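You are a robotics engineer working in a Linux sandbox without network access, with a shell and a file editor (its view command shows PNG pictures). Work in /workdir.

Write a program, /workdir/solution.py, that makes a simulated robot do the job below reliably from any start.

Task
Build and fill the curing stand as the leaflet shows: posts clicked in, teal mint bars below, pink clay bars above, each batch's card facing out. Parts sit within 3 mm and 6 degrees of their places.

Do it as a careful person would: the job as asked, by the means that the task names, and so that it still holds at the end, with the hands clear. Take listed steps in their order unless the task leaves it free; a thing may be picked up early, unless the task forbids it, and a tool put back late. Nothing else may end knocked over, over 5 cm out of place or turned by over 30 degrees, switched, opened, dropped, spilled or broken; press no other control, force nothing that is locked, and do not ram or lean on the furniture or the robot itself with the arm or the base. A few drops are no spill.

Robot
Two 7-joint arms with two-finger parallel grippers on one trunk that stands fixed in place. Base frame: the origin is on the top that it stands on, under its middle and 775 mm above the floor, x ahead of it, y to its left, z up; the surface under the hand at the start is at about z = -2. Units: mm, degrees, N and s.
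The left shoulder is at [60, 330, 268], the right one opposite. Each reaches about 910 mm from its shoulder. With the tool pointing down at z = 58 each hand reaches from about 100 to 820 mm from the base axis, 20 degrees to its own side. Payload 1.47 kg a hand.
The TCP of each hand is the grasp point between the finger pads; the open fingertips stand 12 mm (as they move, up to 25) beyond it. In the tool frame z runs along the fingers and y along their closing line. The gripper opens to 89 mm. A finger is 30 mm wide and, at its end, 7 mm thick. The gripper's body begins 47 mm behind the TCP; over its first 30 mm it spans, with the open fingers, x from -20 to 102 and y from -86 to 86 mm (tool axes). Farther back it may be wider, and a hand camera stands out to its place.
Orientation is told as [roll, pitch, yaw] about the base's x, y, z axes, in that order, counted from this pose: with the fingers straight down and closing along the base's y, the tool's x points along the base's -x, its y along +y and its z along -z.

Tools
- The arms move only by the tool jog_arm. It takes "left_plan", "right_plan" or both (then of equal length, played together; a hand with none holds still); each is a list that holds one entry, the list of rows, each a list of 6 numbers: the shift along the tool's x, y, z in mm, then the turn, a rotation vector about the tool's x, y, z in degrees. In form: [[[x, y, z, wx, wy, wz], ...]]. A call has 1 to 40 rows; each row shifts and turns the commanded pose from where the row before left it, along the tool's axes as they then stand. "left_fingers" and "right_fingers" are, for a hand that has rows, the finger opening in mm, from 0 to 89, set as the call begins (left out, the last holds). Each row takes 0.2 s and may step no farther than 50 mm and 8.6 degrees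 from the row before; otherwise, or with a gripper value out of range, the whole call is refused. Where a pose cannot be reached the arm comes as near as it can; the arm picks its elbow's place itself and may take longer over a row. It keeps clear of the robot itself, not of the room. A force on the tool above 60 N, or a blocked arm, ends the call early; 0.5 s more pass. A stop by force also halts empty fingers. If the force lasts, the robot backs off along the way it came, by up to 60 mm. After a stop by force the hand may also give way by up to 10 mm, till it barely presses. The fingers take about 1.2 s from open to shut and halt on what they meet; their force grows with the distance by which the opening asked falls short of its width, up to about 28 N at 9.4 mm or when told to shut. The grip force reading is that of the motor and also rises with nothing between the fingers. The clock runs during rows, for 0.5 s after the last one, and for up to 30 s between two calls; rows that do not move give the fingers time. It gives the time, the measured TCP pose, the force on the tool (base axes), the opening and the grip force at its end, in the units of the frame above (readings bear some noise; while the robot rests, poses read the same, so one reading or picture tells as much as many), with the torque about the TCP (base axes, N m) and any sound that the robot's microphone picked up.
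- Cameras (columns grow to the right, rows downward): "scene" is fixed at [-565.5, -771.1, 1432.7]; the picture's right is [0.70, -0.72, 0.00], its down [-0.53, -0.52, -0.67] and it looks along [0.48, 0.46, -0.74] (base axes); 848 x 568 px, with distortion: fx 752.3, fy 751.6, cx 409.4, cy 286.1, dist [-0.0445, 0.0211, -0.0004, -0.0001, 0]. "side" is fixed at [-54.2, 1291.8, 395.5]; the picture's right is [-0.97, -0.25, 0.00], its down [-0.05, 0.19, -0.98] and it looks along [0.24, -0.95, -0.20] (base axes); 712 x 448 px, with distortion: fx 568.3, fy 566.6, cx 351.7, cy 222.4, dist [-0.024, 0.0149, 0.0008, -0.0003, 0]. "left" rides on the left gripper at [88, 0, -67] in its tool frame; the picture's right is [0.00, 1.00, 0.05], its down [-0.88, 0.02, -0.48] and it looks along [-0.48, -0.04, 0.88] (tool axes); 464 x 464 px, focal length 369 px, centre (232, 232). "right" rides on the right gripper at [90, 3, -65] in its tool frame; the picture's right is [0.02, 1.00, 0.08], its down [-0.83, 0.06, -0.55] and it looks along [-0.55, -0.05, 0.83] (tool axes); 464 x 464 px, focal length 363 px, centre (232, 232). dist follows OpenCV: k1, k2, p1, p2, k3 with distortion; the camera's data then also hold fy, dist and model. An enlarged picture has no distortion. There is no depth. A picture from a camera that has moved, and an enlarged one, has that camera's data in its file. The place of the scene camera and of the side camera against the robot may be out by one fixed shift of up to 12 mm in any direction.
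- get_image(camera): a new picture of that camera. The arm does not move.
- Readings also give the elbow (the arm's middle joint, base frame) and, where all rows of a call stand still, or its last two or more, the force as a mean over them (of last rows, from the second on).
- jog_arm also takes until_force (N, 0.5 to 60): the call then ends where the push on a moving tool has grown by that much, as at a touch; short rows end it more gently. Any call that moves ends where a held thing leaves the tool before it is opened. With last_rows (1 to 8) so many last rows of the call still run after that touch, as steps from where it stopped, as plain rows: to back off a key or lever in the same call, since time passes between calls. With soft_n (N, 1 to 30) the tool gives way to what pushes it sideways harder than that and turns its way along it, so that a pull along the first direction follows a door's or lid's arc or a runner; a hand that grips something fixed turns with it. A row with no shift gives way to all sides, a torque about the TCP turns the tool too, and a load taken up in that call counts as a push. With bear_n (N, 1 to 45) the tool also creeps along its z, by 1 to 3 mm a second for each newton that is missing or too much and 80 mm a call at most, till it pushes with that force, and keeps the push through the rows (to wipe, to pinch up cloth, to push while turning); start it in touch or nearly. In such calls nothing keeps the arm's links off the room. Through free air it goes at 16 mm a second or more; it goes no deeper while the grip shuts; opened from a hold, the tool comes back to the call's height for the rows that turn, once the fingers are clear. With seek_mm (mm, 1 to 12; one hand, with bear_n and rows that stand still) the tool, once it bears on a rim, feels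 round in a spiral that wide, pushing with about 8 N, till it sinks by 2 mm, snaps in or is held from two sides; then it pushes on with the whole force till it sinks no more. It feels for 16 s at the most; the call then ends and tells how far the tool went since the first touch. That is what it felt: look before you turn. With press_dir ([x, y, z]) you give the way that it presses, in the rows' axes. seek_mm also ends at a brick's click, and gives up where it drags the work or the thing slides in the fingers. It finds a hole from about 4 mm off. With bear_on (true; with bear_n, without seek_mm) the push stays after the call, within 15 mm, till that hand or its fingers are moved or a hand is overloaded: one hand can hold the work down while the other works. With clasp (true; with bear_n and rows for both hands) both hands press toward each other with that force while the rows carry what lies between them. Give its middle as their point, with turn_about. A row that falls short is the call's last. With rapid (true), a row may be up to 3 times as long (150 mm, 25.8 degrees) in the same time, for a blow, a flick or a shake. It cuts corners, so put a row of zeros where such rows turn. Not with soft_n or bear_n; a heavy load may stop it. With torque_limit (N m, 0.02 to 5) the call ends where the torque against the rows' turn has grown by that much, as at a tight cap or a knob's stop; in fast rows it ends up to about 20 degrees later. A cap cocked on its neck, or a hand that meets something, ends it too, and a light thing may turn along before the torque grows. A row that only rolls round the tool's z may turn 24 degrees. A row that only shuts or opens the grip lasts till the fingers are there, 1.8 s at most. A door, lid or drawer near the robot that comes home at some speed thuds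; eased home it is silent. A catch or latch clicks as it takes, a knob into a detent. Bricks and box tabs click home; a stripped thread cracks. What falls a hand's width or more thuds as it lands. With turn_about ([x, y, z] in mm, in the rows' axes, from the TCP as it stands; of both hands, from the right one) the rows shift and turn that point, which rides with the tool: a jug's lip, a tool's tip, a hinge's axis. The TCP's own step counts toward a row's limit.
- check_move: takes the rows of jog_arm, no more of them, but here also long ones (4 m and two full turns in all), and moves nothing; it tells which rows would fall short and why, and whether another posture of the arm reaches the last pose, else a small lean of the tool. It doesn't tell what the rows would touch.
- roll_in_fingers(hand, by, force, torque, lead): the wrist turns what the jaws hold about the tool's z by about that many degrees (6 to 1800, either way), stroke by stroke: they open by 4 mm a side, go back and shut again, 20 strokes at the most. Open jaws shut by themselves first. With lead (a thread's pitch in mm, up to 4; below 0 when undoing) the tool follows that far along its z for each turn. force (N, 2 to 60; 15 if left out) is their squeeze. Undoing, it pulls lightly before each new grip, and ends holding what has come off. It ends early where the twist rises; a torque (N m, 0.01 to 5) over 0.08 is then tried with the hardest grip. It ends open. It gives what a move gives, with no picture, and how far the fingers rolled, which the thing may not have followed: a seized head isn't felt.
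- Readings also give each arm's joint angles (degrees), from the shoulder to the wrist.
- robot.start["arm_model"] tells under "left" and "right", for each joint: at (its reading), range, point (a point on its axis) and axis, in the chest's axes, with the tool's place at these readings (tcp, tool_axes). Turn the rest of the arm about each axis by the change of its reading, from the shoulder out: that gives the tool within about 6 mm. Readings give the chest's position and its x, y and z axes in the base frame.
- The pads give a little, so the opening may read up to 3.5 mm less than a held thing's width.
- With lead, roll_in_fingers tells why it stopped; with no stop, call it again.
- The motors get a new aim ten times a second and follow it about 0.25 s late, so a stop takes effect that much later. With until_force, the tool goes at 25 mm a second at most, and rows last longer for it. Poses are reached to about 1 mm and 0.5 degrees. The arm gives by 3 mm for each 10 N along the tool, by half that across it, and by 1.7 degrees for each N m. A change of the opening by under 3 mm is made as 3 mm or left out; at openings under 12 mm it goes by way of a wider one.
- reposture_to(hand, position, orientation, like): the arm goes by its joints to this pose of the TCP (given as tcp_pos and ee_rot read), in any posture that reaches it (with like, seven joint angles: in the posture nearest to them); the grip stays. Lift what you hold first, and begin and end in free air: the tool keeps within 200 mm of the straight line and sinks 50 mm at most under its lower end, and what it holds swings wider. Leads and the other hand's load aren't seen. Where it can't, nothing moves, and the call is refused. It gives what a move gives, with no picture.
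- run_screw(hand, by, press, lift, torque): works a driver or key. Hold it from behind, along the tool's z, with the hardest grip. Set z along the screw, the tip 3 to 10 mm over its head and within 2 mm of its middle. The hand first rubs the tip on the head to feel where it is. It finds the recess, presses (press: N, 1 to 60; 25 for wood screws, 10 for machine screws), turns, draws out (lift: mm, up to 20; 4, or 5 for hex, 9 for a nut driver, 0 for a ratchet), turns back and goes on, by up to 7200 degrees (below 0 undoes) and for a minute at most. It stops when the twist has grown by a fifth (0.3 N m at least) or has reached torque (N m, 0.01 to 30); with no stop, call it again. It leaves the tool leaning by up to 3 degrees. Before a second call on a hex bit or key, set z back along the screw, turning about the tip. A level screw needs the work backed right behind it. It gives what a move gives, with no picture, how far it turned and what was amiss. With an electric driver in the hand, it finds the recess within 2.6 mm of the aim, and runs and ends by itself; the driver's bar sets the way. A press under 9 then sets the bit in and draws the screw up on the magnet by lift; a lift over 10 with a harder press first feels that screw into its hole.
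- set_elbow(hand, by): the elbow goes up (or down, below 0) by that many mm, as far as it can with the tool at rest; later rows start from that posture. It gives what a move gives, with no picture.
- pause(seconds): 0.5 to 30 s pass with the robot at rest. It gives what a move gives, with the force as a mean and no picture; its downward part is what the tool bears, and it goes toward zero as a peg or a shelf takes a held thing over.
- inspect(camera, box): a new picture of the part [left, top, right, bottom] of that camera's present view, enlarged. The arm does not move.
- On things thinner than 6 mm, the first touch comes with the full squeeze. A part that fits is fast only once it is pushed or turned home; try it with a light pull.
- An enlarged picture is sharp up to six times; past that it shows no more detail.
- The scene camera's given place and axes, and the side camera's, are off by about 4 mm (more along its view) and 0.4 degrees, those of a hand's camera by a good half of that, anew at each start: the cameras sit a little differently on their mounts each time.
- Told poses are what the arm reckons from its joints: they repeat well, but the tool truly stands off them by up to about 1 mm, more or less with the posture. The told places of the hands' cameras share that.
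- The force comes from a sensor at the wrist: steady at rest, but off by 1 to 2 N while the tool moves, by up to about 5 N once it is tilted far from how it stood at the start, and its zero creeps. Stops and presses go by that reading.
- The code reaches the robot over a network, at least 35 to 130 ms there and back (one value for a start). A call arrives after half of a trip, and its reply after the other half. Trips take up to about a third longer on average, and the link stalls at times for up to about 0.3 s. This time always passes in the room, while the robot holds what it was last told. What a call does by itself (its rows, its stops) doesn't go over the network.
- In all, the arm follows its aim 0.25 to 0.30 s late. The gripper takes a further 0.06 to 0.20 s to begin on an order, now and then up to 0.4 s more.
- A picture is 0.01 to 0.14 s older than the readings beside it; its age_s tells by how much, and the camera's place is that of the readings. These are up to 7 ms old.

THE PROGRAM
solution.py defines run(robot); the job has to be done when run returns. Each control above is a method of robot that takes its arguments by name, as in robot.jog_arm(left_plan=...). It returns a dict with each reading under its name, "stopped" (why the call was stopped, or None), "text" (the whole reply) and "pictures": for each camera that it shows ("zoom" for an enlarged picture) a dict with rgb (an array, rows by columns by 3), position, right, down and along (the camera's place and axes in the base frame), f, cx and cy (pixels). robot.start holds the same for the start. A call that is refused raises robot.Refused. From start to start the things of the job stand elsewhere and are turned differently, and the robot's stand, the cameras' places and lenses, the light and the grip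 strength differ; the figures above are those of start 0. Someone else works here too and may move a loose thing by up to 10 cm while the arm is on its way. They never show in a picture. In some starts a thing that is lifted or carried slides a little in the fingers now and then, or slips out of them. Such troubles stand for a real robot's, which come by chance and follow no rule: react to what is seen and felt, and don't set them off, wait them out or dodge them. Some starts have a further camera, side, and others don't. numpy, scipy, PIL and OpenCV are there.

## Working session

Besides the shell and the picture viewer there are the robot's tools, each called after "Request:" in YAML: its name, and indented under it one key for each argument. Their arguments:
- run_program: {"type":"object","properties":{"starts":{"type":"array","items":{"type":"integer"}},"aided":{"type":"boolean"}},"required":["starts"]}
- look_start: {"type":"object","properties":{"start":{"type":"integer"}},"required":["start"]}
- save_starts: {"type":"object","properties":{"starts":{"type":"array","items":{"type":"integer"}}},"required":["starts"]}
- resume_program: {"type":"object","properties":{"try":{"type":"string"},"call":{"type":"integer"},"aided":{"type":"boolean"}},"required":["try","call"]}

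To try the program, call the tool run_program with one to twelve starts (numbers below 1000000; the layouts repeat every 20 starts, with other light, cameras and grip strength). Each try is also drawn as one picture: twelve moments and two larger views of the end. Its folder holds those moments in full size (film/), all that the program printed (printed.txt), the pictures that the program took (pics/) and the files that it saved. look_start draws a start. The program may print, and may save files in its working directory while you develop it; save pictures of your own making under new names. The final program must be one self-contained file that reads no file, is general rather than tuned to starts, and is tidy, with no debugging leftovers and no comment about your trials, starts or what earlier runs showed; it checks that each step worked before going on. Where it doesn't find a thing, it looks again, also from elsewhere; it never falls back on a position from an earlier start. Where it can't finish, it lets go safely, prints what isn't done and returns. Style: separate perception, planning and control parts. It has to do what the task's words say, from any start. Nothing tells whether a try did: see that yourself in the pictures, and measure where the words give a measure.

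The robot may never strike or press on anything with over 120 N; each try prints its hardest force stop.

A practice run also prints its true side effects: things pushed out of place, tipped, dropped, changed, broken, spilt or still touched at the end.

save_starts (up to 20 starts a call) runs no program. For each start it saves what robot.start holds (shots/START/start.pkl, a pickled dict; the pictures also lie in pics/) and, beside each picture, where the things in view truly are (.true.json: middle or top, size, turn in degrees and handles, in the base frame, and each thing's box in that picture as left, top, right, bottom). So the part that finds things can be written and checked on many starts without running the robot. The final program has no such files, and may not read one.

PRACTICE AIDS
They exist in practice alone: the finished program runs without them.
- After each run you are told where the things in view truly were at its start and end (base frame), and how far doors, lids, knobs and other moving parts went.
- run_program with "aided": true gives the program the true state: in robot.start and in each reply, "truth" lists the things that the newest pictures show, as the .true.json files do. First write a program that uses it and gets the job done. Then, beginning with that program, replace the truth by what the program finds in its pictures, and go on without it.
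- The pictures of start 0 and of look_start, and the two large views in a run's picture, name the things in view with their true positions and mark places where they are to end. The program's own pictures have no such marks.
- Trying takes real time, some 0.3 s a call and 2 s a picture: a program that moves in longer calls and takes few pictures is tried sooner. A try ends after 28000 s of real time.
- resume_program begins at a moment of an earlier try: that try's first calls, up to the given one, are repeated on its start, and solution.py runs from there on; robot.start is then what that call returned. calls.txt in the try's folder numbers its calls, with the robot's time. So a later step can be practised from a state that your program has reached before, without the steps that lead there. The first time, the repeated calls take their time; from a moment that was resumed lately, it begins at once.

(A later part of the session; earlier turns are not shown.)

```bash
cd /workdir && cat src/70_job.py
```

```text
# ======================================================================================
# Control: the job
# ======================================================================================

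STEPS = ("mint bar", "mint card", "post", "upper shelf", "clay bar", "clay card")
CHECKED_STEPS = ("post", "clay card")
ARM_ERROR = np.array([0.8, 0.8, 0.1, 0.02, 0.02, 0.15])


class Transfer:
    """Takes one thing with one arm and sets it down."""

    def __init__(self, pilot, picking):
        self.pilot, self.scene, self.planner = pilot, pilot.scene, pilot.planner
        self.arm = pilot.rig.arm(picking.hand)
        self.picking, self.thing, self.width = picking, picking.thing, picking.width
        self.held = inverse(picking.reach.tool) @ self.thing.lifted
        self.opening = min(self.width + 2 * handling(self.thing).taking, FULL_OPENING)

    def carry_out(self, needed):
        """Tells whether the thing got to where it was meant to. Where it slips out, that place is noted for the search."""
        arm, thing = self.arm, self.thing
        try:
            placing = self.take_and_put(needed)
        except Slip:
            self.scene.last_seen[thing.name], self.scene.last_held[thing.name] = origin(arm.pose), arm.pose @ self.held
            arm.slide(raised(arm.aim, 40), stride=10)
            raise Trouble(f"the {thing.name} slipped out of the fingers") from None
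        return bool(placing) and placing.seat in self.picking.seats

    def take_and_put(self, needed):
        """If the thing does not go into a seat, it is set on a free spot, back where it was, or else right below."""
        thing, placing = self.thing, None
        try:
            self.take(needed)
            former = Seat(thing.name, thing.pose, depth=self.picking.seats[0].depth)
            placing = first(map(self.put, itertools.chain([self.picking.seats], self.planner.free_seats(thing), [[former]])))
        finally:
            if self.arm.load:
                self.leave(placing.goal if placing else self.put_down_here())
        return placing

    def take(self, needed):
        """Grips the thing and lifts it. Its edges must have the needed support in the pictures."""
        arm, thing = self.arm, self.thing
        self.pilot.park(self.pilot.rig.other(arm))
        views = self.side_views()
        self.pilot.hover(arm, self.picking.reach, self.opening)
        tool, rating = self.approach(views, needed)
        if not self.is_between_fingers(tool, rating - 0.12):
            arm.slide(backed_off(tool, HOVER), stride=15)
            tool, _ = self.approach([], max(needed, rating - 0.15))
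        if not arm.is_at(tool, 3.5) or not self.grip():
            arm.set_fingers(self.opening)
            arm.slide(backed_off(tool, HOVER), stride=15)
            arm.shunned.append(self.picking.reach.posture)
            self.scene.lose(thing)
            raise Trouble(f"the fingers did not get hold of the {thing.name}")
        self.scene.take(thing)
        self.hold(inverse(nudge(step_between(tool, arm.pose) * [1, 0, 1, 0, 1, 0])) @ self.held)
        step = self.planner.sidestep(thing)
        if step is not None:
            arm.slide(step @ arm.aim, stride=7)
        arm.back_off(HOVER, gently=20)

    def side_views(self):
        """A card is looked at from the side as well, since the hand that grips it sees it edge on."""
        thing, facing = self.thing, heading(self.thing.pose[:3, 1])
        angles = [(facing + turned, 35) for turned in (0, 180, 40, -40, 140, -140)]
        looking = isinstance(thing.shape, Card) and self.pilot.face(self.arm, thing.middle, 270, angles)
        return [self.arm.view()] if looking else []

    def approach(self, views, needed):
        """Looks at the thing and its neighbours and lowers the open fingers. Gives the grip and the edges' support."""
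        thing, scene, views = self.thing, self.scene, views + [self.arm.view()]
        for other in [other for other in scene.things if np.linalg.norm(other.position - thing.position) < 110]:
            if other not in scene.seated:
                scene.confirm(other, views, needed if other is thing else 0.35)
        if thing not in scene.things:
            raise Trouble(f"the {thing.name} is not where it was")
        tool = thing.lifted @ inverse(self.held)
        if not np.isfinite(self.planner.tightness([tool], self.opening, scene.obstacles(thing), 0.0)[0]):
            raise Trouble(f"there is no room for that grip on the {thing.name}")
        self.arm.slide(tool, stride=5, until_force=6)
        return tool, support(thing, views, scene.screens(thing))

    def is_between_fingers(self, tool, needed):
        return self.arm.is_at(tool, 3.5) and staying(self.thing, [self.arm.view()], self.scene.screens(self.thing)) > needed

    def grip(self):
        self.arm.set_fingers(0)
        return max(self.width - 5, 0.6) < self.arm.opening < self.width + 3

    def hold(self, held):
        self.held = held
        self.arm.load, self.arm.least_opening = self.thing.at(held).boxes, max(self.width - 6, 0.6)

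    def check_hold(self, view):
        """Sees how the thing sits in the fingers, and tells whether that is about as before."""
        pads = view.tool @ shift(z=fingertip_depth(self.width) - 10)
        held = inverse(view.tool) @ fit_in_hand(self.thing.at(view.tool @ self.held), view, self.scene.screens(), pads).pose
        change = step_between(self.held, held)
        self.hold(held)
        return abs(change).max() < 6

    def put(self, seats):
        """Brings the thing into one of the seats and gives the placing, or None if it does not go in."""
        arm, thing = self.arm, self.thing
        for _ in range(4):
            placing = self.planner.placing(arm.hand, thing, self.held, self.width, seats)
            if placing is None:
                break
            seat, goal = placing.seat, placing.goal
            elsewhere = [other for other in seats if np.linalg.norm(origin(other.pose) - origin(seat.pose)) > 1]
            if not self.carry(placing.reach):
                seats = elsewhere or seats
                continue
            view = arm.view()
            if self.check_hold(view):
                if seat.rack:
                    screens = self.scene.screens(seat.rack) + thing.at(view.tool @ self.held).screens
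                    seen = fit(seat.rack, [view], ARM_ERROR, shift(*origin(goal)), (2.5, 1.5), screens)
                    goal = seen.pose @ inverse(seat.rack.pose) @ goal
                seating = SEATING[type(thing.shape)] if seat.depth else set_down
                if seating(arm, thing, self.held, goal @ inverse(self.held), seat.depth):
                    return placing
                seats = seats if seat.depth else elsewhere
            arm.back_off(HOVER - height_over(arm, placing.reach.tool), gently=20)
        return None

    def carry(self, reach):
        """Brings the thing over its place and tells whether that worked."""
        over = backed_off(reach.tool, LOOK)
        with suppress(Trouble):
            self.pilot.travel(self.arm, reach.posture)
            self.arm.slide(over, stride=14, rest=1)
        return self.arm.is_at(over, 4.0)

    def put_down_here(self):
        """Lowers the thing onto whatever is under it and gives its pose there."""
        arm = self.arm
        arm.slide(raised(arm.aim, self.scene.floor - origin(arm.pose)[2]), stride=5, until_force=4)
        return arm.pose @ self.held

    def leave(self, pose):
        arm, thing = self.arm, self.thing
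        arm.load, thing.pose = [], pose
        arm.set_fingers(self.width + 2 * handling(thing).leaving)
        self.scene.things.append(thing)
        arm.back_off(HOVER, gently=28)
        # A post in its socket is checked by touch, when it is pressed home.
        if not any(isinstance(thing.shape, Post) and seat.misfit(thing) < 1 for seat in self.scene.seats(thing.name)):
            self.scene.confirm(thing, [arm.view()])


def draw(pilot, stroke, needed):
    """Sets the fingertips on or around a thing and draws it over the table, if its edges have the needed support."""
    arm, scene, thing, tool = pilot.rig.arm(stroke.hand), pilot.scene, stroke.thing, stroke.reach.tool
    pilot.hover(arm, stroke.reach, stroke.opening)
    scene.confirm(thing, [arm.view()], needed)
    if thing not in scene.things or np.linalg.norm(thing.position - origin(stroke.start)) > 2 * StrokePlanner.PLAY:
        raise Trouble(f"the {thing.name} is not where it was")
    if arm.touch(tool):
        end = raised(stroke.end, height_over(arm, tool))
        beyond = shift(*StrokePlanner.PLAY * unit(origin(stroke.end) - origin(tool))) @ end
        arm.jog([arm.STILL] * 3 + arm.rows_through([beyond, beyond, end], 8, 3), bear_n=5, until_force=18)
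        thing.pose = shift(*(origin(arm.pose) - origin(end))[:2]) @ stroke.goal
    arm.back_off(HOVER, gently=14)
    scene.last_held[thing.name] = thing.pose
    scene.confirm(thing, [arm.view()], 0.6)


class Job:
    """Works through the leaflet's steps."""
    MOST_TROUBLES = 12

    def __init__(self, robot):
        self.rig = Rig(robot)
        self.pilot = Pilot(self.rig)
        self.lookout = Lookout(self.pilot)
        self.scene, self.busy_hand = None, HANDS[1]

    def left_to_do(self):
        seated = [thing.name for thing in self.scene.seated] if self.scene else []
        return {name: PARTS[name][2] - seated.count(name) for name in STEPS if seated.count(name) < PARTS[name][2]}

    def work(self):
        self.scene = self.lookout.get_to_know()
        troubles, fewest = 0, np.inf
        while self.left_to_do() and troubles < self.MOST_TROUBLES:
            try:
                self.step(troubles)
            except (Trouble, self.rig.robot.Refused) as trouble:
                print(f"Looking again: {trouble}.")
                troubles += 0.5
            left = sum(self.left_to_do().values())
            troubles, fewest = (0, left) if left < fewest else (troubles + 0.5, fewest)

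    def step(self, troubles):
        """Moves one thing. After troubles, the choices vary and a poorer sight of a thing will do."""
        scene, name = self.scene, next(iter(self.left_to_do()))
        self.lookout.find_missing(None if self.open_work(name)[0] else name)
        self.tick_off(name)
        if name == next(iter(self.left_to_do()), None):
            move = self.next_move(name, whim=max(troubles - 1, 0))
            self.busy_hand, self.rig.clicked = move.hand, False
            needed = max(0.6 - 0.08 * troubles, 0.3)
            if isinstance(move, Stroke):
                draw(self.pilot, move, needed)
            elif not Transfer(self.pilot, move).carry_out(needed):
                self.lookout.look_around(scene.base.position)
            self.tick_off(name)
        if name in CHECKED_STEPS and name not in self.left_to_do():
            self.lookout.look_around(scene.base.position)

    def next_move(self, name, whim):
        """What lies on the stand is cleared before anything else is brought to it."""
        loose, seats = self.open_work(name)
        if not loose:
            raise Trouble(f"a {name} is nowhere to be seen")
        groups = [[thing] for thing in self.scene.strays() if thing in loose] + [loose]
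        move = first(self.pilot.planner.next_move(things, seats, self.busy_hand, whim) for things in groups)
        if not move:
            self.scene.lose(loose[0])
            raise Trouble(f"there is no way to take the {name}")
        return move

    def open_work(self, name):
        """The loose parts of that name, and their empty seats."""
        scene = self.scene
        seats = [seat for seat in scene.seats(name)
                 if not any(thing.name == name and seat.misfit(thing) < 3 for thing in scene.seated)]
        return [thing for thing in scene.named(name) if thing not in scene.seated], seats

    def tick_off(self, name):
        """Notes the parts that are seen in their seats; a post must also have clicked, and a card stand upright."""
        for thing, seat in itertools.product(*self.open_work(name)):
            for _ in range(3 if isinstance(thing.shape, Card) else 0):
                askew = seat.misfit(thing) >= 1 or angle_between(thing.pose[:3, 2], EZ) > 3.5
                if thing in self.scene.things and seat.misfit(thing) < 3.5 and askew:
                    self.straighten(thing, seat)
            if thing in self.scene.things and seat.misfit(thing) < 1:
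                if isinstance(thing.shape, Post):
                    self.press_home(thing)
                self.scene.seated.append(thing)

    def touch(self, thing, point, yaws):
        """Sets shut fingertips on a point of a thing. Gives the arm and the pose in which it should have touched."""
        plan = self.pilot.planner.pressing(thing, point, yaws, self.busy_hand)
        if plan is None:
            raise Trouble(f"there is no way to press on the {thing.name}")
        self.busy_hand, reach = plan
        arm = self.rig.arm(self.busy_hand)
        self.pilot.hover(arm, reach, 0)
        arm.touch(reach.tool)
        return arm, reach.tool

    def press_home(self, post):
        """Presses on the post's pin until it clicks or goes no deeper."""
        rig = self.rig
        if not rig.clicked:
            yaws = heading(-rig.arm(self.busy_hand).pose[:3, 0]) + np.array(sorted(range(-150, 181, 30), key=abs))
            arm, tool = self.touch(post, apply(post.pose, Post.PIN_LENGTH * post.shape.scale * EZ), yaws)
            press(arm, 47, lambda: rig.clicked or height_over(arm, tool) < -8)
            height = height_over(arm, tool)
            arm.slide(raised(tool, LOOK))
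            if not rig.clicked and not -8 < height < 3:
                self.scene.lose(post)
                raise Trouble("the post did not click in")
        rig.clicked = False

    def straighten(self, card, seat):
        """Draws the upper edge of a card that leans in its slot over its foot."""
        across, top = seat.pose[:3, 1], apply(card.pose, Card.HEIGHT * card.shape.scale * EZ)
        arm, _ = self.touch(card, top - 9 * across, heading(across) + np.array([0, 180]))
        way = across * np.clip((card.position - top) @ across, -5.5, 5.5)
        arm.jog(arm.rows_through([raised(arm.aim, -1), shift(*way - EZ) @ arm.aim, shift(*way + 3 * EZ) @ arm.aim], 1))
        arm.back_off(HOVER, gently=7)
        card.pose = seat.pose
        self.scene.confirm(card, [arm.view()])


def run(robot):
    job = Job(robot)
    try:
        job.work()
    except Exception as trouble:
        print(f"Stopping: {trouble}.")
    for arm in job.rig.arms if job.pilot.planner else []:
        with suppress(Trouble, robot.Refused):
            job.pilot.park(arm)
    left = ", ".join(f"{count} x {name}" for name, count in job.left_to_do().items())
    print(f"Not done: {left}." if left else "The stand is built and filled.")
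```

```bash
cd /workdir && cat src/54_stroke.py src/64_fitting.py
```

```text
# ======================================================================================
# Planning: drawing a part to where it can be gripped
# ======================================================================================

@dataclass(eq=False)
class Stroke:
    """The fingertips take a thing along from its start to its goal, while the tool goes from its reach to the end."""
    hand: str
    thing: Thing
    opening: float
    reach: Reach
    end: np.ndarray
    start: np.ndarray
    goal: np.ndarray


class StrokePlanner:
    """Finds a straight stroke toward a free spot or, for a card, toward a place where it overhangs the table's edge."""
    CELL, OPENING, PLAY = 15.0, 28.0, 2.5

    def __init__(self, planner, thing, seats):
        self.planner, self.scene, self.thing = planner, planner.scene, thing
        self.obstacles = self.scene.obstacles(thing)
        self.goals, self.angle = self.overhangs(seats) if isinstance(thing.shape, Card) else (planner.free_spots(thing), 0.0)

    def overhangs(self, seats):
        """The spots along the table's sides from which the card can be taken to a seat, and the turn that it needs."""
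        scene, thing, options = self.scene, self.thing, []
        ys = [*range(-400, 201, 50), apply(inverse(scene.ground), thing.middle)[1]]
        for yaw in (0, 180):
            flat = turn(z=yaw) @ turn(x=90 * np.sign(thing.pose[2, 1]))
            cards = [Thing(thing.name, LyingCard(scene.scale), "card", scene.ground @ shift(*spot) @ flat)
                     for spot in lattice(scene.extent[:, 0] + [7, -7], ys, [1])]
            with scene.without(thing):
                spots = [card.middle for card in cards
                         if self.planner.room_at(card.middle[None])[0] > 40 and self.planner.picking([card], seats, None)]
            angle = wrap(heading(cards[0].pose[:3, 0]) - heading(thing.pose[:3, 0]))
            nearest = min((np.linalg.norm(spot - thing.middle) for spot in spots), default=np.inf)
            options.append((nearest + abs(angle), spots, angle))
        return min(options, key=lambda option: option[0])[1:]

    def way_lengths(self, points):
        """How far it is from each point to a goal, with narrow ways counting more."""
        low, high = self.scene.extent
        xs, ys = (np.arange(start, end + self.CELL, self.CELL) for start, end in zip(low, high))
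        spots = apply(self.scene.ground, lattice(xs, ys, [0]))
        tolls = self.CELL * np.interp(self.planner.room_at(spots, self.thing), [15, 30, 50], [12, 2, 1]).reshape(len(xs), -1)
        lengths = np.min([np.linalg.norm(spots - spot, axis=1) for spot in self.goals], 0).reshape(tolls.shape)
        lengths[lengths > 2 * self.CELL] = 1e6
        for _ in xs:
            lengths = np.minimum(lengths, ndimage.minimum_filter(lengths, 3) + tolls)
        cells = (apply(inverse(self.scene.ground), points)[:, :2] - low) / self.CELL
        return ndimage.map_coordinates(lengths, cells.T, order=1, mode="nearest")

    def moves(self):
        """Level ways for the thing, each with a turn and the angle that is then still to be turned."""
        thing, angle = self.thing, self.angle
        if isinstance(thing.shape, Post):
            ways = np.r_[lattice(np.arange(-240, 241, 40), [0], [0]), lattice([0], (-12, 12), [0])]
            ways = apply(turn(z=heading(thing.pose[:3, 2])), ways)
        else:
            ways = [apply(turn(z=angle), length * EX) for angle in range(0, 360, 15) for length in (0, 25, 50, 100, 170, 260)]
        inner = self.scene.area(600, rim=-45)
        ways = [way for way in np.unique(ways, axis=0) if inner.distance(thing.middle + way + 20 * EZ) < 0]
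        if isinstance(thing.shape, LyingCard):
            ways += [(spot - thing.middle) * [1, 1, 0] for spot in self.goals if 2 < np.linalg.norm(spot - thing.middle) < 200]
        for way in ways:
            for turned in {np.clip(angle, -most, most) for most in (0, 45, 100)}:
                at_brink = inner.distance(thing.middle + way + 20 * EZ) > 0
                if (way.any() or abs(turned) > 3) and (not at_brink or (turned == angle and abs(angle) < 45)):
                    yield way, turned, abs(angle - turned)

    def drawn(self, pose, way, angle):
        """The poses along a stroke for what starts at this one."""
        return [shift(*share * way) @ turn_about(self.thing.middle, z=share * angle) @ pose for share in np.linspace(0, 1, 11)]

    def settled(self, pose):
        """The pose that the thing has when it comes down from this one to lie on the table."""
        up = max(np.r_[pose[:3, :3].T, -pose[:3, :3].T], key=lambda axis: axis[2])
        pose = turn_about(self.thing.at(pose).middle, *unit(np.cross(up, EZ)) * angle_between(up, EZ)) @ pose
        return raised(pose, self.scene.floor - self.thing.shape.underside(pose))

    def is_free(self, way, angle):
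        """Whether the thing runs into nothing that it does not already touch."""
        gaps = self.obstacles.gaps(self.drawn(raised(self.thing.pose, 4), way, angle), self.thing.shape.boxes)
        return gaps.min() > min(gaps[0] - 1, 2)

    def on_top(self):
        """The opening, and costs and tool poses for setting both fingertips on the thing, in line with its length."""
        thing, box = self.thing, self.thing.boxes[0]
        longest = np.argmax(box.size * (1 - abs(box.pose[2, :3])))
        length, spare = box.pose[:3, longest], (box.size[longest] - self.OPENING) / 2 - 8
        top = thing.middle + np.min(box.size / 2 / np.maximum(abs(box.pose[2, :3]), 0.01)) * EZ
        tips = [(pitch, np.sign(pitch) * PAD_WIDTH / 2) for pitch in PITCHES[:9]]
        tips += itertools.product(PITCHES[:5 if isinstance(thing.shape, Post) else 1], (10, -10))
        return self.OPENING, [(4 + abs(pitch) / 8 + abs(aside) / 20 + abs(along),
                               tool_pose(top + along * spare * length, heading(length) + turned, pitch)
                               @ shift(aside, 0, -fingertip_depth(self.OPENING)))
                              for (pitch, aside), turned, along in itertools.product(tips, (90, -90), (0, 1, -1))]

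    def astride(self, axis):
        """The same for setting the fingertips on the table at both ends of a flat card, with some play."""
        opening, yaw = self.thing.boxes[0].size[axis] + 2 * self.PLAY, heading(self.thing.pose[:3, axis])
        position = [*self.thing.middle[:2], self.scene.floor + fingertip_depth(opening)]
        return opening, [(0.0, tool_pose(position, yaw + turned)) for turned in (90, -90)]

    def behind(self):
        """The same for setting the shut fingertips down with their back to one of the thing's sides."""
        thing, ways = self.thing, []
        corners = np.concatenate([box.corners() for box in thing.boxes]) - thing.middle
        axes = thing.pose[:3, 2:3].T if isinstance(thing.shape, Post) else thing.pose[:3, :3].T
        for side in [unit(axis * [1, 1, 0]) for axis in np.r_[axes, -axes] if abs(axis[2]) < 0.75]:
            spot = thing.middle + ((corners @ side).max() + KNUCKLE_THICKNESS + 4) * side + corners[:, 2].min() * EZ
            for pitch, aside, turned in itertools.product(PITCHES[:5], (0, 9, -9), (90, -90)):
                tool = tool_pose(spot, heading(side) + turned, pitch) @ shift(aside, 0, -fingertip_depth(0))
                lowest = min(apply(tool, box.corners())[:, 2].min() for box in finger_boxes(0))
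                ways.append((abs(pitch) / 8 + abs(aside) / 20, raised(tool, spot[2] - lowest)))
        return 0.0, ways

    def touches(self):
        """Cost, hand, tool pose and opening of the best ways to begin a stroke."""
        flat = isinstance(self.thing.shape, LyingCard) and self.thing.middle[2] < self.scene.floor + 4
        for opening, ways in [self.on_top()] + ([self.astride(0), self.astride(2)] if flat else [self.behind()]):
            tightness = self.planner.tightness([raised(tool, 6) for _, tool in ways], opening, self.obstacles, 0.0)
            ways = sorted(((cost + extra, tool) for (cost, tool), extra in zip(ways, tightness) if np.isfinite(extra)),
                          key=lambda way: way[0])
            for hand in HANDS:
                space = self.planner.space(hand, self.obstacles)
                yield from itertools.islice(((cost, hand, tool, opening) for cost, tool in ways
                                             if np.isfinite(space.posture([raised(tool, HOVER), tool])[1])), 8)

    def follows(self, tool, opening, way, angle):
        """A thing slips under fingertips, fingers behind it push it ahead, and fingers astride it can also turn it."""
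        if opening == self.OPENING:
            return np.linalg.norm(way) < (20 if isinstance(self.thing.shape, Post) else 60)
        if not opening:
            return not angle and unit(way) @ unit((self.thing.middle - apply(tool, fingertip_depth(0) * EZ)) * [1, 1, 0]) > 0.97
        return not way.any() or (abs(angle) < 15 and abs(unit(way) @ tool[:3, 1]) > 0.93)

    def best(self, busy_hand, whim):
        thing, planner = self.thing, self.planner
        moves = [move for move in self.moves() if self.is_free(*move[:2])] if self.goals else []
        if not moves:
            return None
        now, *then = self.way_lengths(thing.middle + np.array([np.zeros(3)] + [move[0] for move in moves]))
        gains = [(now - length) / 30 + abs(turned) / 25 + 3 * (length < self.CELL and not rest)
                 for length, (_, turned, rest) in zip(then, moves)]
        options = [(max(gains) - gain + cost + 0.6 * (hand != busy_hand) + whim * CHANCE.random(), (hand, *touch, *move[:2]))
                   for (cost, hand, *touch), (gain, move) in itertools.product(self.touches(), zip(gains, moves))
                   if gain > 0.3 and self.follows(*touch, *move[:2])]

        def evaluate(least, hand, tool, opening, way, angle):
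            # A post rolls sideways under the fingers, and only half as far as they go.
            rolled = (way - way @ thing.pose[:3, 2] * thing.pose[:3, 2]) * [1, 1, 0] * isinstance(thing.shape, Post)
            tools = self.drawn(tool, way + rolled, angle)
            tightness = planner.tightness([raised(pose, 6) for pose in tools], opening, self.obstacles, 0.0).max()
            if not np.isfinite(tightness + planner.stretch(hand, tools[-1])):
                return None
            poses = [raised(tool, HOVER), *tools[::2], raised(tools[-1], HOVER)]
            posture, strain = planner.space(hand, self.obstacles).posture(poses)
            goal = self.settled(self.drawn(thing.pose, way, angle)[-1])
            stroke = Stroke(hand, thing, opening, Reach(tool, posture, strain), tools[-1], thing.pose, goal)
            return least + tightness / 2 + strain, stroke

        return cheapest(options, evaluate)


# ======================================================================================
# Control: putting a held part into its seat
# ======================================================================================

def height_over(arm, tool):
    return origin(arm.pose)[2] - origin(tool)[2]


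def touch_down(arm, tool, depth, foot, within):
    """Lowers the held part until it meets something, and tells how far that is above its seat."""
    above = raised(tool, depth + 6)
    if not arm.slide(above, stride=5, until_force=5)["stopped"]:
        arm.trim(above, foot, within)
        arm.slide(raised(arm.aim, -depth - 11), stride=1.5, until_force=4)
    return height_over(arm, tool)


def press(arm, force, done):
    """Presses straight down, harder and harder, until done or at that force, and lets up again."""
    start = arm.aim
    for _ in range(16):
        if done() or arm.force[2] > force:
            break
        astray = np.clip(origin(arm.pose) - origin(start) - 0.3 * arm.force, -3, 3)
        arm.slide(shift(-astray[0], -astray[1], -3) @ arm.aim, stride=2.5)
    arm.slide(raised(start, height_over(arm, start)), stride=6)


def set_down(arm, thing, held, tool, depth):
    """Lowers a part into its place. Where it catches on the way in, it is pressed lightly."""
    if 2 < touch_down(arm, tool, depth, [origin(held)], 0.7) < depth - 1.5:
        press(arm, 8, lambda: height_over(arm, tool) < 1.5)
    return abs(height_over(arm, tool)) < 3.5


def seat_post(arm, post, held, tool, depth):
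    """Sticks the post into its socket, where it may still have to be pressed home."""
    foot = apply(held, [-Post.LENGTH * post.shape.scale * EZ])
    if depth - 5 < touch_down(arm, tool, depth, foot, 0.8) < depth + 5:
        arm.jog([arm.STILL] * 3, bear_n=8, seek_mm=4, press_dir=(-arm.pose[2, :3]).tolist())
    return height_over(arm, tool) < depth - 6


def dip(arm, above, depth, across):
    """Lowers the held part from above a rim to a depth below it. If it meets the rim, it feels across for the opening."""
    bottom, lowest = raised(arm.aim, -above - depth), depth
    steps = list(np.diff([0.0, -0.8, -1.5, 0.8, 1.5, 2.2, -2.2, -2.9, 2.9, 0.0]))
    while steps:
        touched = arm.slide(raised(arm.aim, bottom[2, 3] - arm.aim[2, 3]), stride=1, until_force=3)["stopped"]
        height = height_over(arm, bottom)
        if not touched or height < 1.5:
            return True
        if height > lowest - 0.7:
            arm.slide(shift(*steps.pop(0) * across) @ arm.aim)
        lowest = min(lowest, height)
    return False


def edge_up(arm, way, most):
    """Shifts along a way in small steps, by so much at most, until the held part just meets something."""
    before = arm.force
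    for _ in range(round(most / 0.6)):
        arm.slide(shift(*0.6 * way) @ arm.aim)
        if (before - arm.force) @ way > 1.5:
            arm.slide(shift(*-0.7 * way) @ arm.aim)
            break


def seat_card(arm, card, held, tool, depth):
    """Feels for the holder's top, dips one corner into the slot, slides it to the slot's end, and swings the rest in.

    Meanwhile the card leans forward, which keeps the rear finger off the bars.
    """
    goal, tilt = tool @ held, 9
    end = min((1, -1), key=lambda side: slant(goal @ turn(y=-tilt * side) @ inverse(held)))
    corner = shift(x=-end * Card.WIDTH / 2 * card.shape.scale[0])

    def swung(pose, **angles):
        return pose @ held @ corner @ turn(**angles) @ inverse(held @ corner)

    def over(height, back):
        return swung(goal @ shift(4 * end, back, depth + height) @ turn(x=3.5) @ inverse(held), y=-tilt * end)

    arm.slide(over(20, -3), stride=8, swing=3, until_force=4)
    if not arm.slide(over(-6, -3), stride=1.5, until_force=3)["stopped"]:
        return False
    rim = height_over(arm, over(0, -3))
    arm.jog(arm.rows_through([over(rim + 2, -3), over(rim + 2, 0)], 2), until_force=8)
    if not dip(arm, 2, 5, goal[:3, 1]):
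        return False
    edge_up(arm, -end * goal[:3, 0], 9)
    arm.slide(swung(arm.aim, y=tilt * end), stride=1.5, swing=1.5)
    arm.slide(raised(arm.aim, -depth), stride=1.5, until_force=5)
    press(arm, 5, lambda: height_over(arm, tool) < rim + 1.5)
    arm.slide(swung(arm.aim, x=-3.5), swing=1)
    return height_over(arm, tool) < rim + 3.5


SEATING = {Bar: set_down, Post: seat_post, Shelf: set_down, Card: seat_card}
```

```bash
cd /workdir && cat src/33_search.py
```

```text
# ======================================================================================
# Perception: searching for things
# ======================================================================================

class Volume:
    """A grid of points in a cuboid, each with the mean of what the views say about it."""
    SPACING = np.array([3.0, 3.0, 4.0])

    def __init__(self, views, opinion, area):
        self.frame = area.pose @ shift(*-area.size / 2) @ np.diag([*self.SPACING, 1])
        self.to_cells = np.linalg.inv(self.frame)
        counts = (area.size / self.SPACING).astype(int) + 1
        sums = np.zeros((*counts[::-1], 2), np.float32)
        for view in views:
            weight = view.clear * view.cover([area.grown(8)])
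            picture = np.dstack([cv2.GaussianBlur(opinion(view.colours()), (0, 0), 1.0) * weight, weight])
            matrix = view.matrix @ self.frame
            for level, layer in enumerate(sums if weight.any() else []):
                plane = np.c_[matrix[:, :2], matrix[:, 2] * level + matrix[:, 3]]
                layer += cv2.warpPerspective(picture, plane, counts[:2], flags=cv2.INTER_LINEAR | cv2.WARP_INVERSE_MAP)
        self.values, self.seen = sums.T
        np.divide(self.values, self.seen, out=self.values, where=self.seen > 1)

    def at(self, points):
        cells = np.rint(apply(self.to_cells, points)).astype(int)
        inside = ((cells >= 0) & (cells < self.values.shape)).all(-1)
        return inside * self.values[tuple(np.moveaxis(cells * inside[..., None], -1, 0))]

    @cached_property
    def filled(self):
        return apply(self.frame, np.argwhere(self.values > 0.3))

    def empty(self, boxes):
        """No guess will start from inside these cuboids."""
        for box in boxes:
            self.filled = self.filled[box.distance(self.filled) > 0]

    def guesses(self, shape, turns, floor=None):
        """Poses at which the shape fills the volume and stands out, best first. With a floor, it rests on that."""
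        inside, outside = shape.probes
        found = []
        for turned in turns:
            within, around = apply(turned, inside), apply(turned, outside)
            spots = np.concatenate([self.filled - probe for probe in within[[0, -1]]])
            if floor is None:
                spots = spots[::1 + len(spots) // 800]
            else:
                height = floor - shape.underside(turned)
                spots = spots[abs(spots[:, 2] - height) <= self.SPACING[2] / 2] * [1, 1, 0] + height * EZ
            for every in (len(within) // 4, 1):
                fill = self.at(spots[:, None] + within[every // 2::every]).mean(1)
                spots, fill = spots[fill > 0.35], fill[fill > 0.35]
            scores = fill - 0.6 * self.at(spots[:, None] + around).mean(1)
            while len(scores) and scores.max() > 0.55:
                best = spots[scores.argmax()]
                found.append((scores.max(), shift(*best) @ turned))
                apart = np.linalg.norm(spots - best, axis=1) > 18
                spots, scores = spots[apart], scores[apart]
        poses = []
        for _, pose in sorted(found, key=lambda entry: -entry[0]):
            if all(np.linalg.norm(origin(pose) - origin(other)) > 16 for other in poses):
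                poses.append(pose)
        return poses

    def score(self, thing):
        within, around = (self.at(apply(thing.pose, probes)).mean() for probes in thing.shape.probes)
        return within - 0.6 * around


def overlap(boxes, others):
    """How deep two sets of cuboids reach into each other; below zero they are apart."""
    return -Obstacles(others).gaps(np.eye(4), boxes)[0]


LIKELY, SURE = 0.8, 1.0
ANY_TURNS = np.array([turn(*vector) for vector in Rotation.random(1600, random_state=0).as_rotvec(degrees=True)])


def search(kind, views, area, floor, scene, most):
    """Up to so many things of a kind in the area: standing on the floor or, with no floor, in a seat or lying anyhow."""
    screens, solids = scene.screens(), scene.solids()
    volume = Volume(views, lambda colours: colours.evidence(kind.colour), area)
    if floor is None:
        volume.values *= volume.seen > 1.5
        spreads, groups, seats = (LOOSE,), np.array_split(ANY_TURNS, 8), scene.seats(kind.name)
    else:
        spreads, seats = (kind.shape.RESTING, LOOSE), []
        groups = [[turn(z=yaw) @ stance for yaw in yaws] for stance, yaws in kind.shape.STANCES]
    volume.empty(screens)
    rated = []
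    for poses in itertools.chain([[seat.pose for seat in seats]], (volume.guesses(kind.shape, turns, floor) for turns in groups)):
        poses = (pose for pose in poses if overlap(kind.at(pose).cores, solids) < 9 and scene.bears(kind.at(pose), slack=10))
        sighted = [(pose, [view for view in views if in_sight(kind.at(pose), view, screens) > 0.2])
                   for pose in itertools.islice(poses, 20)]
        sighted.sort(key=lambda entry: (len(entry[1]) < 2, -volume.score(kind.at(entry[0]))))
        for pose, near in [(alike, near) for pose, near in sighted[:2 * most + 1] for alike in kind.shape.lookalikes(pose)]:
            rating, thing = best_fit(kind.at(pose), near, screens, spreads)
            if 0.4 < rating < 0.65 and len(near) > 1:
                rating, thing = best_fit(thing, near, screens, spreads)
            if scene.bears(thing):
                rated.append((rating + 0.4 * volume.score(thing) - 0.3 / max(len(near), 1) ** 2, thing))
        if len(best_apart(rated, solids, SURE)) >= most:
            break
    return best_apart(rated, solids, LIKELY)[:most]


def best_apart(rated, solids, least):
    """The things that are rated well enough, best first, without those that reach into a better one."""
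    found = []
    for rating, thing in sorted(rated, key=lambda entry: -entry[0]):
        if rating > least and overlap(thing.cores, solids + [box for other in found for box in other.boxes]) < 4:
            found.append(thing)
    return found


def read_card(card, views, screens, former=None):
    """The batch that a card is seen to be printed for, and its pose. Where the print is hidden, a former pose decides."""
    faces, reds = [], [view.colours().redness for view in views]
    for flip in card.shape.FLIPS:
        pose = card.pose @ turn_about(origin(card.shape.boxes[0].pose), *flip)
        points, total, redness = apply(pose, card.shape.COLOURED * card.shape.scale), 0.0, 0.0
        for view, red in zip(views, reds):
            facing = max(unit(origin(pose) - view.eye) @ pose[:3, 1] - 0.15, 0)
            weights = facing * view.shows(points) * ~hidden(view.eye, points, screens)
            redness += weights @ view.sample(red, view.project(points))
            total += weights.sum()
        as_before = 0.0 if former is None else 0.005 * pose[:3, 0] @ former[:3, 0]
        faces.append(((abs(redness) - card.shape.PALEST * total) / (total + 1) + as_before, redness, pose))
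    coloured, redness, pose = max(faces, key=lambda face: face[0])
    return ("clay" if redness > 0 else "mint") if coloured > 0.006 else None, pose


def find_base(views):
    """The rough place and scale of the base on the top that the robot stands on, or None."""
    volume = Volume(views, lambda colours: colours.evidence("wood"), Box.spanning(np.eye(4), (50, -750, 0), (900, 750, 9)))
    solid = ndimage.uniform_filter(volume.values[:, :, 1], 35)
    cells = np.argwhere(solid > max(solid.max() - 0.25, 0.3))[::2]
    spots = apply(volume.frame, np.c_[cells, np.full(len(cells), 2.2)])
    best, base = 0.8, None
    for size in np.arange(0.78, 1.2, 0.04) if len(spots) else []:
        shape = Base(np.array([size, size, 1]))
        for yaw in range(-180, 0, 3):
            within, around = (volume.at(spots[:, None] + apply(turn(z=yaw), probes)).mean(1) for probes in shape.probes)
            scores = within - 0.6 * around
            if scores.max() > best:
                best, base = scores.max(), Thing("base", shape, "wood", level_pose(spots[scores.argmax()], yaw))
    return base


def measure_brink(views, frame, roughly):
    """How far the table top reaches along the x of a frame on it."""
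    brink = Thing("brink", Brink(), "table", frame @ shift(x=roughly))
    return step_between(frame, fit(brink, views, np.array([10, 0.01, 0.01, 0.01, 0.01, 0.01]), None, (16, 8, 4, 2)).pose)[0]


def find_table(views, ground):
    """The table top as a slab, square to the frame on it under the base."""
    half = np.array([900.0, 750.0, 0.0])
    bare = Volume(views, lambda colours: colours.table, Box(ground, 2 * half))
    light = Volume(views, lambda colours: colours.light, Box(ground, 2 * half))
    unseen = bare.seen[:, :, 0] < 0.9
    xs, ys = (np.arange(count) * 3.0 - start for count, start in zip(unseen.shape, half))

    def edge(places, share, least):
        beyond = places[(places > least) & (share.filled(0) < 0.4)]
        return beyond.min(initial=places.max())

    shares = np.ma.array(bare.values[:, :, 0], mask=unseen)
    across = shares[:, abs(ys + 50) < 280].mean(1)
    left, right = (side * measure_brink(views, ground @ turn(z=90 - 90 * side), edge(side * xs, across, 450)) for side in (-1, 1))
    inner = (xs > left) & (xs < right)
    profile = np.ma.median(np.ma.array(light.values[:, :, 0], mask=unseen)[inner & (abs(xs) > 330)], axis=0).filled(9)
    rise = ndimage.gaussian_filter1d(np.minimum(profile, 0.6), 1.5, order=1)
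    rise = rise * (ys > 250)
    back = ys[np.argmax(rise > 0.4 * rise.max())]
    return Box.spanning(ground, (left, -edge(-ys, shares[inner].mean(0), 350), -40), (right, back, 0))


def find_leaflet(views, ground):
    """Cuboids around the leaflet, which leans back behind the base."""
    paper = Volume(views, lambda colours: colours.white, Box.spanning(ground, (-450, 20, 0), (450, 330, 240)))
    xs, lines = np.arange(-420.0, 421.0, 3.0), []
    for yaw, back in itertools.product(range(-12, 13), range(70, 260, 3)):
        frame = ground @ shift(y=back) @ turn(z=yaw)
        behind, before = (paper.at(apply(frame, lattice(xs, [y], [0]))) for y in (4, -4))
        lines.append(((behind - before).sum(), frame))
    foot = max(lines, key=lambda line: line[0])[1]
    sheets = []
    for lean in range(8, 39):
        white = paper.at(apply(foot @ turn(x=-lean), lattice(xs, [0], range(20, 220, 8)))).reshape(len(xs), -1).mean(1)
        sheets.append(((np.diff(white) ** 2).sum(), lean, white))
    _, lean, white = max(sheets, key=lambda sheet: sheet[0])
    labels, _ = ndimage.label(ndimage.binary_closing(white > 0.55, np.ones(31)))
    if not labels.any():
        return []
    left, right = xs[labels == np.bincount(labels[labels > 0]).argmax()][[0, -1]]
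    return [Box.spanning(foot @ turn(x=-lean), (left - 5, -2, 0), (right + 5, 110, 0.78 * (right - left)))]


def find_clutter(views, area, known):
    """Cuboids around whatever stands in the area besides the known things."""
    volume = Volume(views, lambda colours: cv2.morphologyEx(colours.table, cv2.MORPH_OPEN, np.ones((7, 7))), area)
    solid = (volume.seen > 1.9) & (volume.values * volume.seen < 0.6)
    columns = solid[:, :, 8:14].all(2)
    cells = np.argwhere(columns)
    for level in (5, 40):
        points = apply(volume.frame, np.c_[cells, np.full(len(cells), level)])
        columns[tuple(cells.T)] &= Obstacles(known).distances(points).min(1) > 14
    labels, count = ndimage.label(ndimage.binary_opening(columns, np.ones((6, 6))))
    boxes = []
    for label in range(1, count + 1):
        cells = np.argwhere(labels == label)
        levels = 8 + np.cumprod(solid[labels == label][:, 8:].mean(0) > 0.15).sum()
        low, high = np.r_[cells.min(0) - 3, 0] * volume.SPACING, np.r_[cells.max(0) + 3, levels + 2] * volume.SPACING
        boxes.append(Box.spanning(area.pose @ shift(*-area.size / 2), low, high))
    return boxes
```

```bash
cd /workdir && cat src/52_transfer.py
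```

```text
# ======================================================================================
# Planning: how to take a part and how to set it down
# ======================================================================================

HOVER, LOOK = 95.0, 55.0
COLUMN_CLEARANCE = 95.0
AWKWARD, DETOUR_TOLL = 15.0, 4.0
PITCHES = (0, 10, -10, 20, -20, 30, -30, 42, -42, 55, -55, 66, -66)


def backed_off(tool, distance):
    """The pose from which the fingers come down to a grip without moving along their closing line."""
    return shift(*distance * unit(EZ - tool[2, 1] * tool[:3, 1])) @ tool


@dataclass
class Handling:
    """How far the open fingers stand off a kind of part, and how near they may come to other things."""
    taking: float
    leaving: float
    least_gap: float


HANDLING = {Bar: Handling(7.0, 3.5, 1.5), Post: Handling(7.0, 4.0, 1.5), Shelf: Handling(6.0, 3.0, -3.0),
            Card: Handling(6.0, 2.0, -3.0), WaitingCard: Handling(6.0, 2.0, -3.0), LyingCard: Handling(33.5, 2.0, -3.0)}


def handling(thing):
    return HANDLING[type(thing.shape)]


def slant(tool):
    return angle_between(tool[:3, 2], -EZ)


def slant_cost(tool):
    return slant(tool) / 15 + max(0, slant(tool) - 50) / 4


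@dataclass(eq=False)
class Reach:
    """A pose of the tool, and the posture in which the arm hovers over it."""
    tool: np.ndarray
    posture: np.ndarray
    cost: float


@dataclass(eq=False)
class Placing:
    seat: Seat
    goal: np.ndarray
    reach: Reach


@dataclass(eq=False)
class Picking:
    hand: str
    thing: Thing
    width: float
    reach: Reach
    seats: list
    cost: float


def first(results):
    return next(filter(None, results), None)


def cheapest(options, evaluate):
    """The best result for options that come with a least cost; evaluate gives a cost and a result, or None.

    The costlier the best result so far, the more further options are tried.
    """
    best, result, further = np.inf, None, 0
    for least, option in sorted(options, key=lambda entry: entry[0]):
        if least >= best or further > 6 + 4 * best:
            break
        outcome = evaluate(least, *option)
        further += result is not None
        if outcome and outcome[0] < best:
            best, result = outcome
    return result


class Planner:
    """Chooses hand, grip and seat. It counts on the other arm being parked."""

    def __init__(self, scene, chains, shunned):
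        self.scene, self.chains, self.shunned = scene, chains, shunned
        self.parked = {hand: self.parking(chain) for hand, chain in chains.items()}

    def parking(self, chain):
        """A posture with the hand high up beside the robot, and the elbow out of the other arm's way."""
        space, side = Space(chain, self.scene.obstacles(), np.zeros((0, 4))), np.sign(chain.shoulder[1])
        options = []
        for out, swing, yaw in itertools.product((400, 310, 220), side * np.array([105, 80, 130, 155]), (180, 90, -90)):
            pose = level_pose(chain.shoulder * [1, 1, 0], swing) @ tool_pose([out, 0, 380], yaw)
            posture, strain = space.posture([pose])
            options.append((strain - out / 100 - space.obstacles.gaps(pose, gripper_shape(FULL_OPENING))[0], posture))
        return min(options, key=lambda option: option[0])[1]

    def space(self, hand, obstacles):
        other = HANDS[1 - HANDS.index(hand)]
        return Space(self.chains[hand], obstacles, self.chains[other].body(self.parked[other]), (), self.shunned[hand])

    def stretch(self, hand, tool):
        """The cost of reaching far; infinite beyond the arm's length."""
        distance = np.linalg.norm(apply(tool, -150 * EZ) - self.chains[hand].shoulder)
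        return max(0.0, distance - 450) / 200 if distance < 770 else np.inf

    @staticmethod
    def tightness(tools, opening, obstacles, least_gap):
        """For each tool pose, the cost of how near the hand comes to things on its way there."""
        paths = np.array([[backed_off(tool, distance) for distance in (0, 20, 45, 70, HOVER)] for tool in tools])
        fingers, hand = (obstacles.gaps(paths, shape).reshape(len(tools), -1).min(1)
                         for shape in (finger_boxes(opening), hand_boxes(opening)))
        cost = np.maximum(0, 9 - fingers) / 4 + np.maximum(0, 22 - hand) / 8
        return np.where((fingers > least_gap) & (hand > 6), cost, np.inf)

    def grips(self, thing, obstacles):
        """Cost, tool pose and width of each grip for which the hand has room."""
        pose, lying = thing.lifted, isinstance(thing.shape, LyingCard)
        for pinch in thing.shape.pinches(pose[2, :3]):
            axis, point = pose[:3, :3] @ pinch.axis, apply(pose, pinch.point)
            if lying or abs(axis[2]) < 0.72:
                down, tools = unit(axis[2] * axis - EZ), []
                for closing, pitch in itertools.product((axis, -axis), [0] if lying else PITCHES):
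                    tips = shift(*point)
                    tips[:3, :3] = np.c_[np.cross(closing, down), closing, down]
                    lift = max(0, PAD_WIDTH / 2 * np.sin(np.radians(abs(pitch))) + 2.5 - pinch.below)
                    tools.append(tips @ nudge([0, 0, -lift, 0, pitch, 0]) @ shift(z=-fingertip_depth(pinch.width)))
                opening = min(pinch.width + 2 * handling(thing).taking, FULL_OPENING)
                for tool, cost in zip(tools, self.tightness(tools, opening, obstacles, 2.2 if lying else 1.0)):
                    if np.isfinite(cost):
                        yield cost + pinch.cost + slant_cost(tool), tool, pinch.width

    def placing(self, hand, thing, held, width, seats):
        """The best way to bring a thing, which has the pose held in the tool frame, to one of the seats."""
        obstacles, ways = self.scene.obstacles(thing), []
        strays = [box for other in self.scene.strays() if other is not thing for box in other.boxes]
        seats = [seat for seat in seats if not strays or overlap(thing.at(seat.pose).cores, strays) < -2]
        for (index, seat), turned in itertools.product(enumerate(seats), thing.shape.SYMMETRIES):
            tool = seat.pose @ turned @ inverse(held)
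            cost = index / 30 + slant_cost(tool) + self.stretch(hand, tool)
            if np.isfinite(cost) and slant(tool) < (35 if seat.rack and isinstance(thing.shape, Bar) else 75):
                ways.append((cost, seat, seat.pose @ turned, tool))
        if not ways:
            return None
        rules, space = handling(thing), self.space(hand, obstacles)
        tightness = np.maximum(*(self.tightness([way[3] for way in ways], opening, obstacles, rules.least_gap)
                                 for opening in (width, width + 2 * rules.leaving)))

        def evaluate(least, seat, goal, tool):
            posture, strain = space.posture([backed_off(tool, HOVER), tool])
            return least + strain, Placing(seat, goal, Reach(tool, posture, least + strain))

        return cheapest([(way[0] + cost, way[1:]) for way, cost in zip(ways, tightness)], evaluate)

    def picking(self, things, seats, busy_hand, whim=0.0):
        """The best way to take one of the things to one of the seats. A whim varies the choice after a failure."""
        options = []
        for thing in things:
            obstacles = self.scene.obstacles(thing)
            for (cost, tool, width), hand in itertools.product(self.grips(thing, obstacles), HANDS):
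                cost += self.stretch(hand, tool) + 0.6 * (hand != busy_hand) + whim * CHANCE.random()
                options.append((cost, (hand, thing, obstacles, tool, width)))

        def evaluate(least, hand, thing, obstacles, tool, width):
            posture, strain = self.space(hand, obstacles).posture([backed_off(tool, HOVER), tool])
            placing = posture is not None and self.placing(hand, thing, inverse(tool) @ thing.lifted, width, seats)
            if placing:
                cost = least + strain + placing.reach.cost
                return cost, Picking(hand, thing, width, Reach(tool, posture, strain), seats, cost)
            return None

        return cheapest(options, evaluate)

    def next_move(self, things, seats, busy_hand, whim):
        """A picking or a stroke that helps to bring one of the things to a seat, or None.

        A thing that cannot well be taken there is moved to a free spot for a new grip, or else drawn out into the open.
        For either, a neighbour may have to go first.
        """
        def aside(thing):
            return first(self.picking([thing], free, busy_hand, whim) for free in self.free_seats(thing))

        def by_gripping():
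            direct = self.picking(things, seats, busy_hand, whim)
            if not direct:
                return first(map(aside, things))
            thing = direct.thing
            detour = direct.cost > AWKWARD and self.picking([thing], next(self.free_seats(thing), []), busy_hand, whim)
            return detour if detour and detour.cost + DETOUR_TOLL * (1 + thing.times_taken ** 2) < direct.cost else direct

        def by_drawing():
            return first(StrokePlanner(self, thing, seats).best(busy_hand, whim) for thing in things
                         if all(seat.misfit(thing) > 4 for seat in seats))

        def making_room(other, way):
            with self.scene.without(other):
                helps = way()
            return helps and aside(other)

        distances = {other: min(np.linalg.norm((other.position - thing.position)[:2]) for thing in things)
                     for other in self.scene.things if other not in self.scene.seated + things and other.shape.FREE_STANCES}
        neighbours = [other for other in sorted(distances, key=distances.get) if distances[other] < 200]
        return first(way() or first(making_room(other, way) for other in neighbours) for way in (by_gripping, by_drawing))

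    def sidestep(self, thing):
        """The shift with which a thing is lifted away from an arm's column, if it lies near one and has room, or None."""
        ways = [(corner - chain.shoulder) * [1, 1, 0] for box in thing.boxes for corner in box.corners()
                for chain in self.chains.values()]
        away = min(ways, key=np.linalg.norm)
        lacking = COLUMN_CLEARANCE - np.linalg.norm(away)
        step = shift(*lacking * unit(away) + 12 * EZ)
        return step if lacking > 0 and self.scene.obstacles(thing).gaps(step, thing.boxes)[0] > 6 else None

    def room_at(self, spots, without=None):
        """For spots on the table, the distance to the nearest thing or foot of the robot."""
        feet = np.array([chain.shoulder[:2] for chain in self.chains.values()] + [MAST_BALLS[0, :2]])
        others = Obstacles([box for box in self.scene.obstacles(without).boxes if box is not self.scene.table])
        return np.c_[others.distances(spots + 10 * EZ), np.linalg.norm(spots[:, None, :2] - feet, axis=2) - [110, 110, 90]].min(1)

    def free_spots(self, thing):
        """Some spots on the table where a thing can rest free, if possible in easy reach."""
        scene, shoulders = self.scene, np.array([chain.shoulder for chain in self.chains.values()])
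        spots = apply(scene.ground, lattice(range(-600, 601, 25), range(-500, 201, 25), [0]))
        spots = spots[scene.area(200).distance(spots + 100 * EZ) < -60]
        room, reaches = self.room_at(spots), np.linalg.norm((spots[:, None] - shoulders)[..., :2], axis=2)
        costs = (np.maximum(abs(reaches - 460) - 180, 0).sum(1) / 100 + np.maximum(120 - room, 0) / 25
                 + np.linalg.norm(spots - thing.position, axis=1) / 1000)
        chosen = []
        for index in np.argsort(costs):
            if room[index] > 70 and len(chosen) < 8 and all(np.linalg.norm(spots[index] - spot) > 70 for spot in chosen):
                chosen.append(spots[index])
        return chosen

    def free_seats(self, thing):
        """Places for a thing on free spots; one list for each stance."""
        scene, chosen = self.scene, self.free_spots(thing)
        for stance, yaws in thing.shape.FREE_STANCES:
            middle = thing.at(stance).middle
            resting = shift(-middle[0], -middle[1], scene.floor - thing.shape.underside(stance)) @ stance
            poses = [level_pose([*spot[:2], 0], yaw) @ resting for spot in chosen for yaw in yaws]
            yield [Seat(thing.name, pose) for pose in poses if self.room_at(apply(pose, thing.shape.probes[1])).min() > 10]

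    def pressing(self, thing, point, yaws, busy_hand):
        """The hand and the reach for pressing on a point of a thing with shut fingertips, at the first yaw that suits."""
        obstacles = self.scene.obstacles(thing)
        tools = [tool_pose(point + fingertip_depth(0) * EZ, yaw) for yaw in yaws]
        costs = self.tightness(tools, 0, obstacles, 0.0) + np.arange(len(tools)) / 6

        def evaluate(least, hand, tool):
            posture, strain = self.space(hand, obstacles).posture([backed_off(tool, LOOK), tool])
            return least + strain, (hand, Reach(tool, posture, strain))

        return cheapest([(cost + 3 * (hand != busy_hand), (hand, tool)) for cost, tool in zip(costs, tools) for hand in HANDS],
                        evaluate)
```

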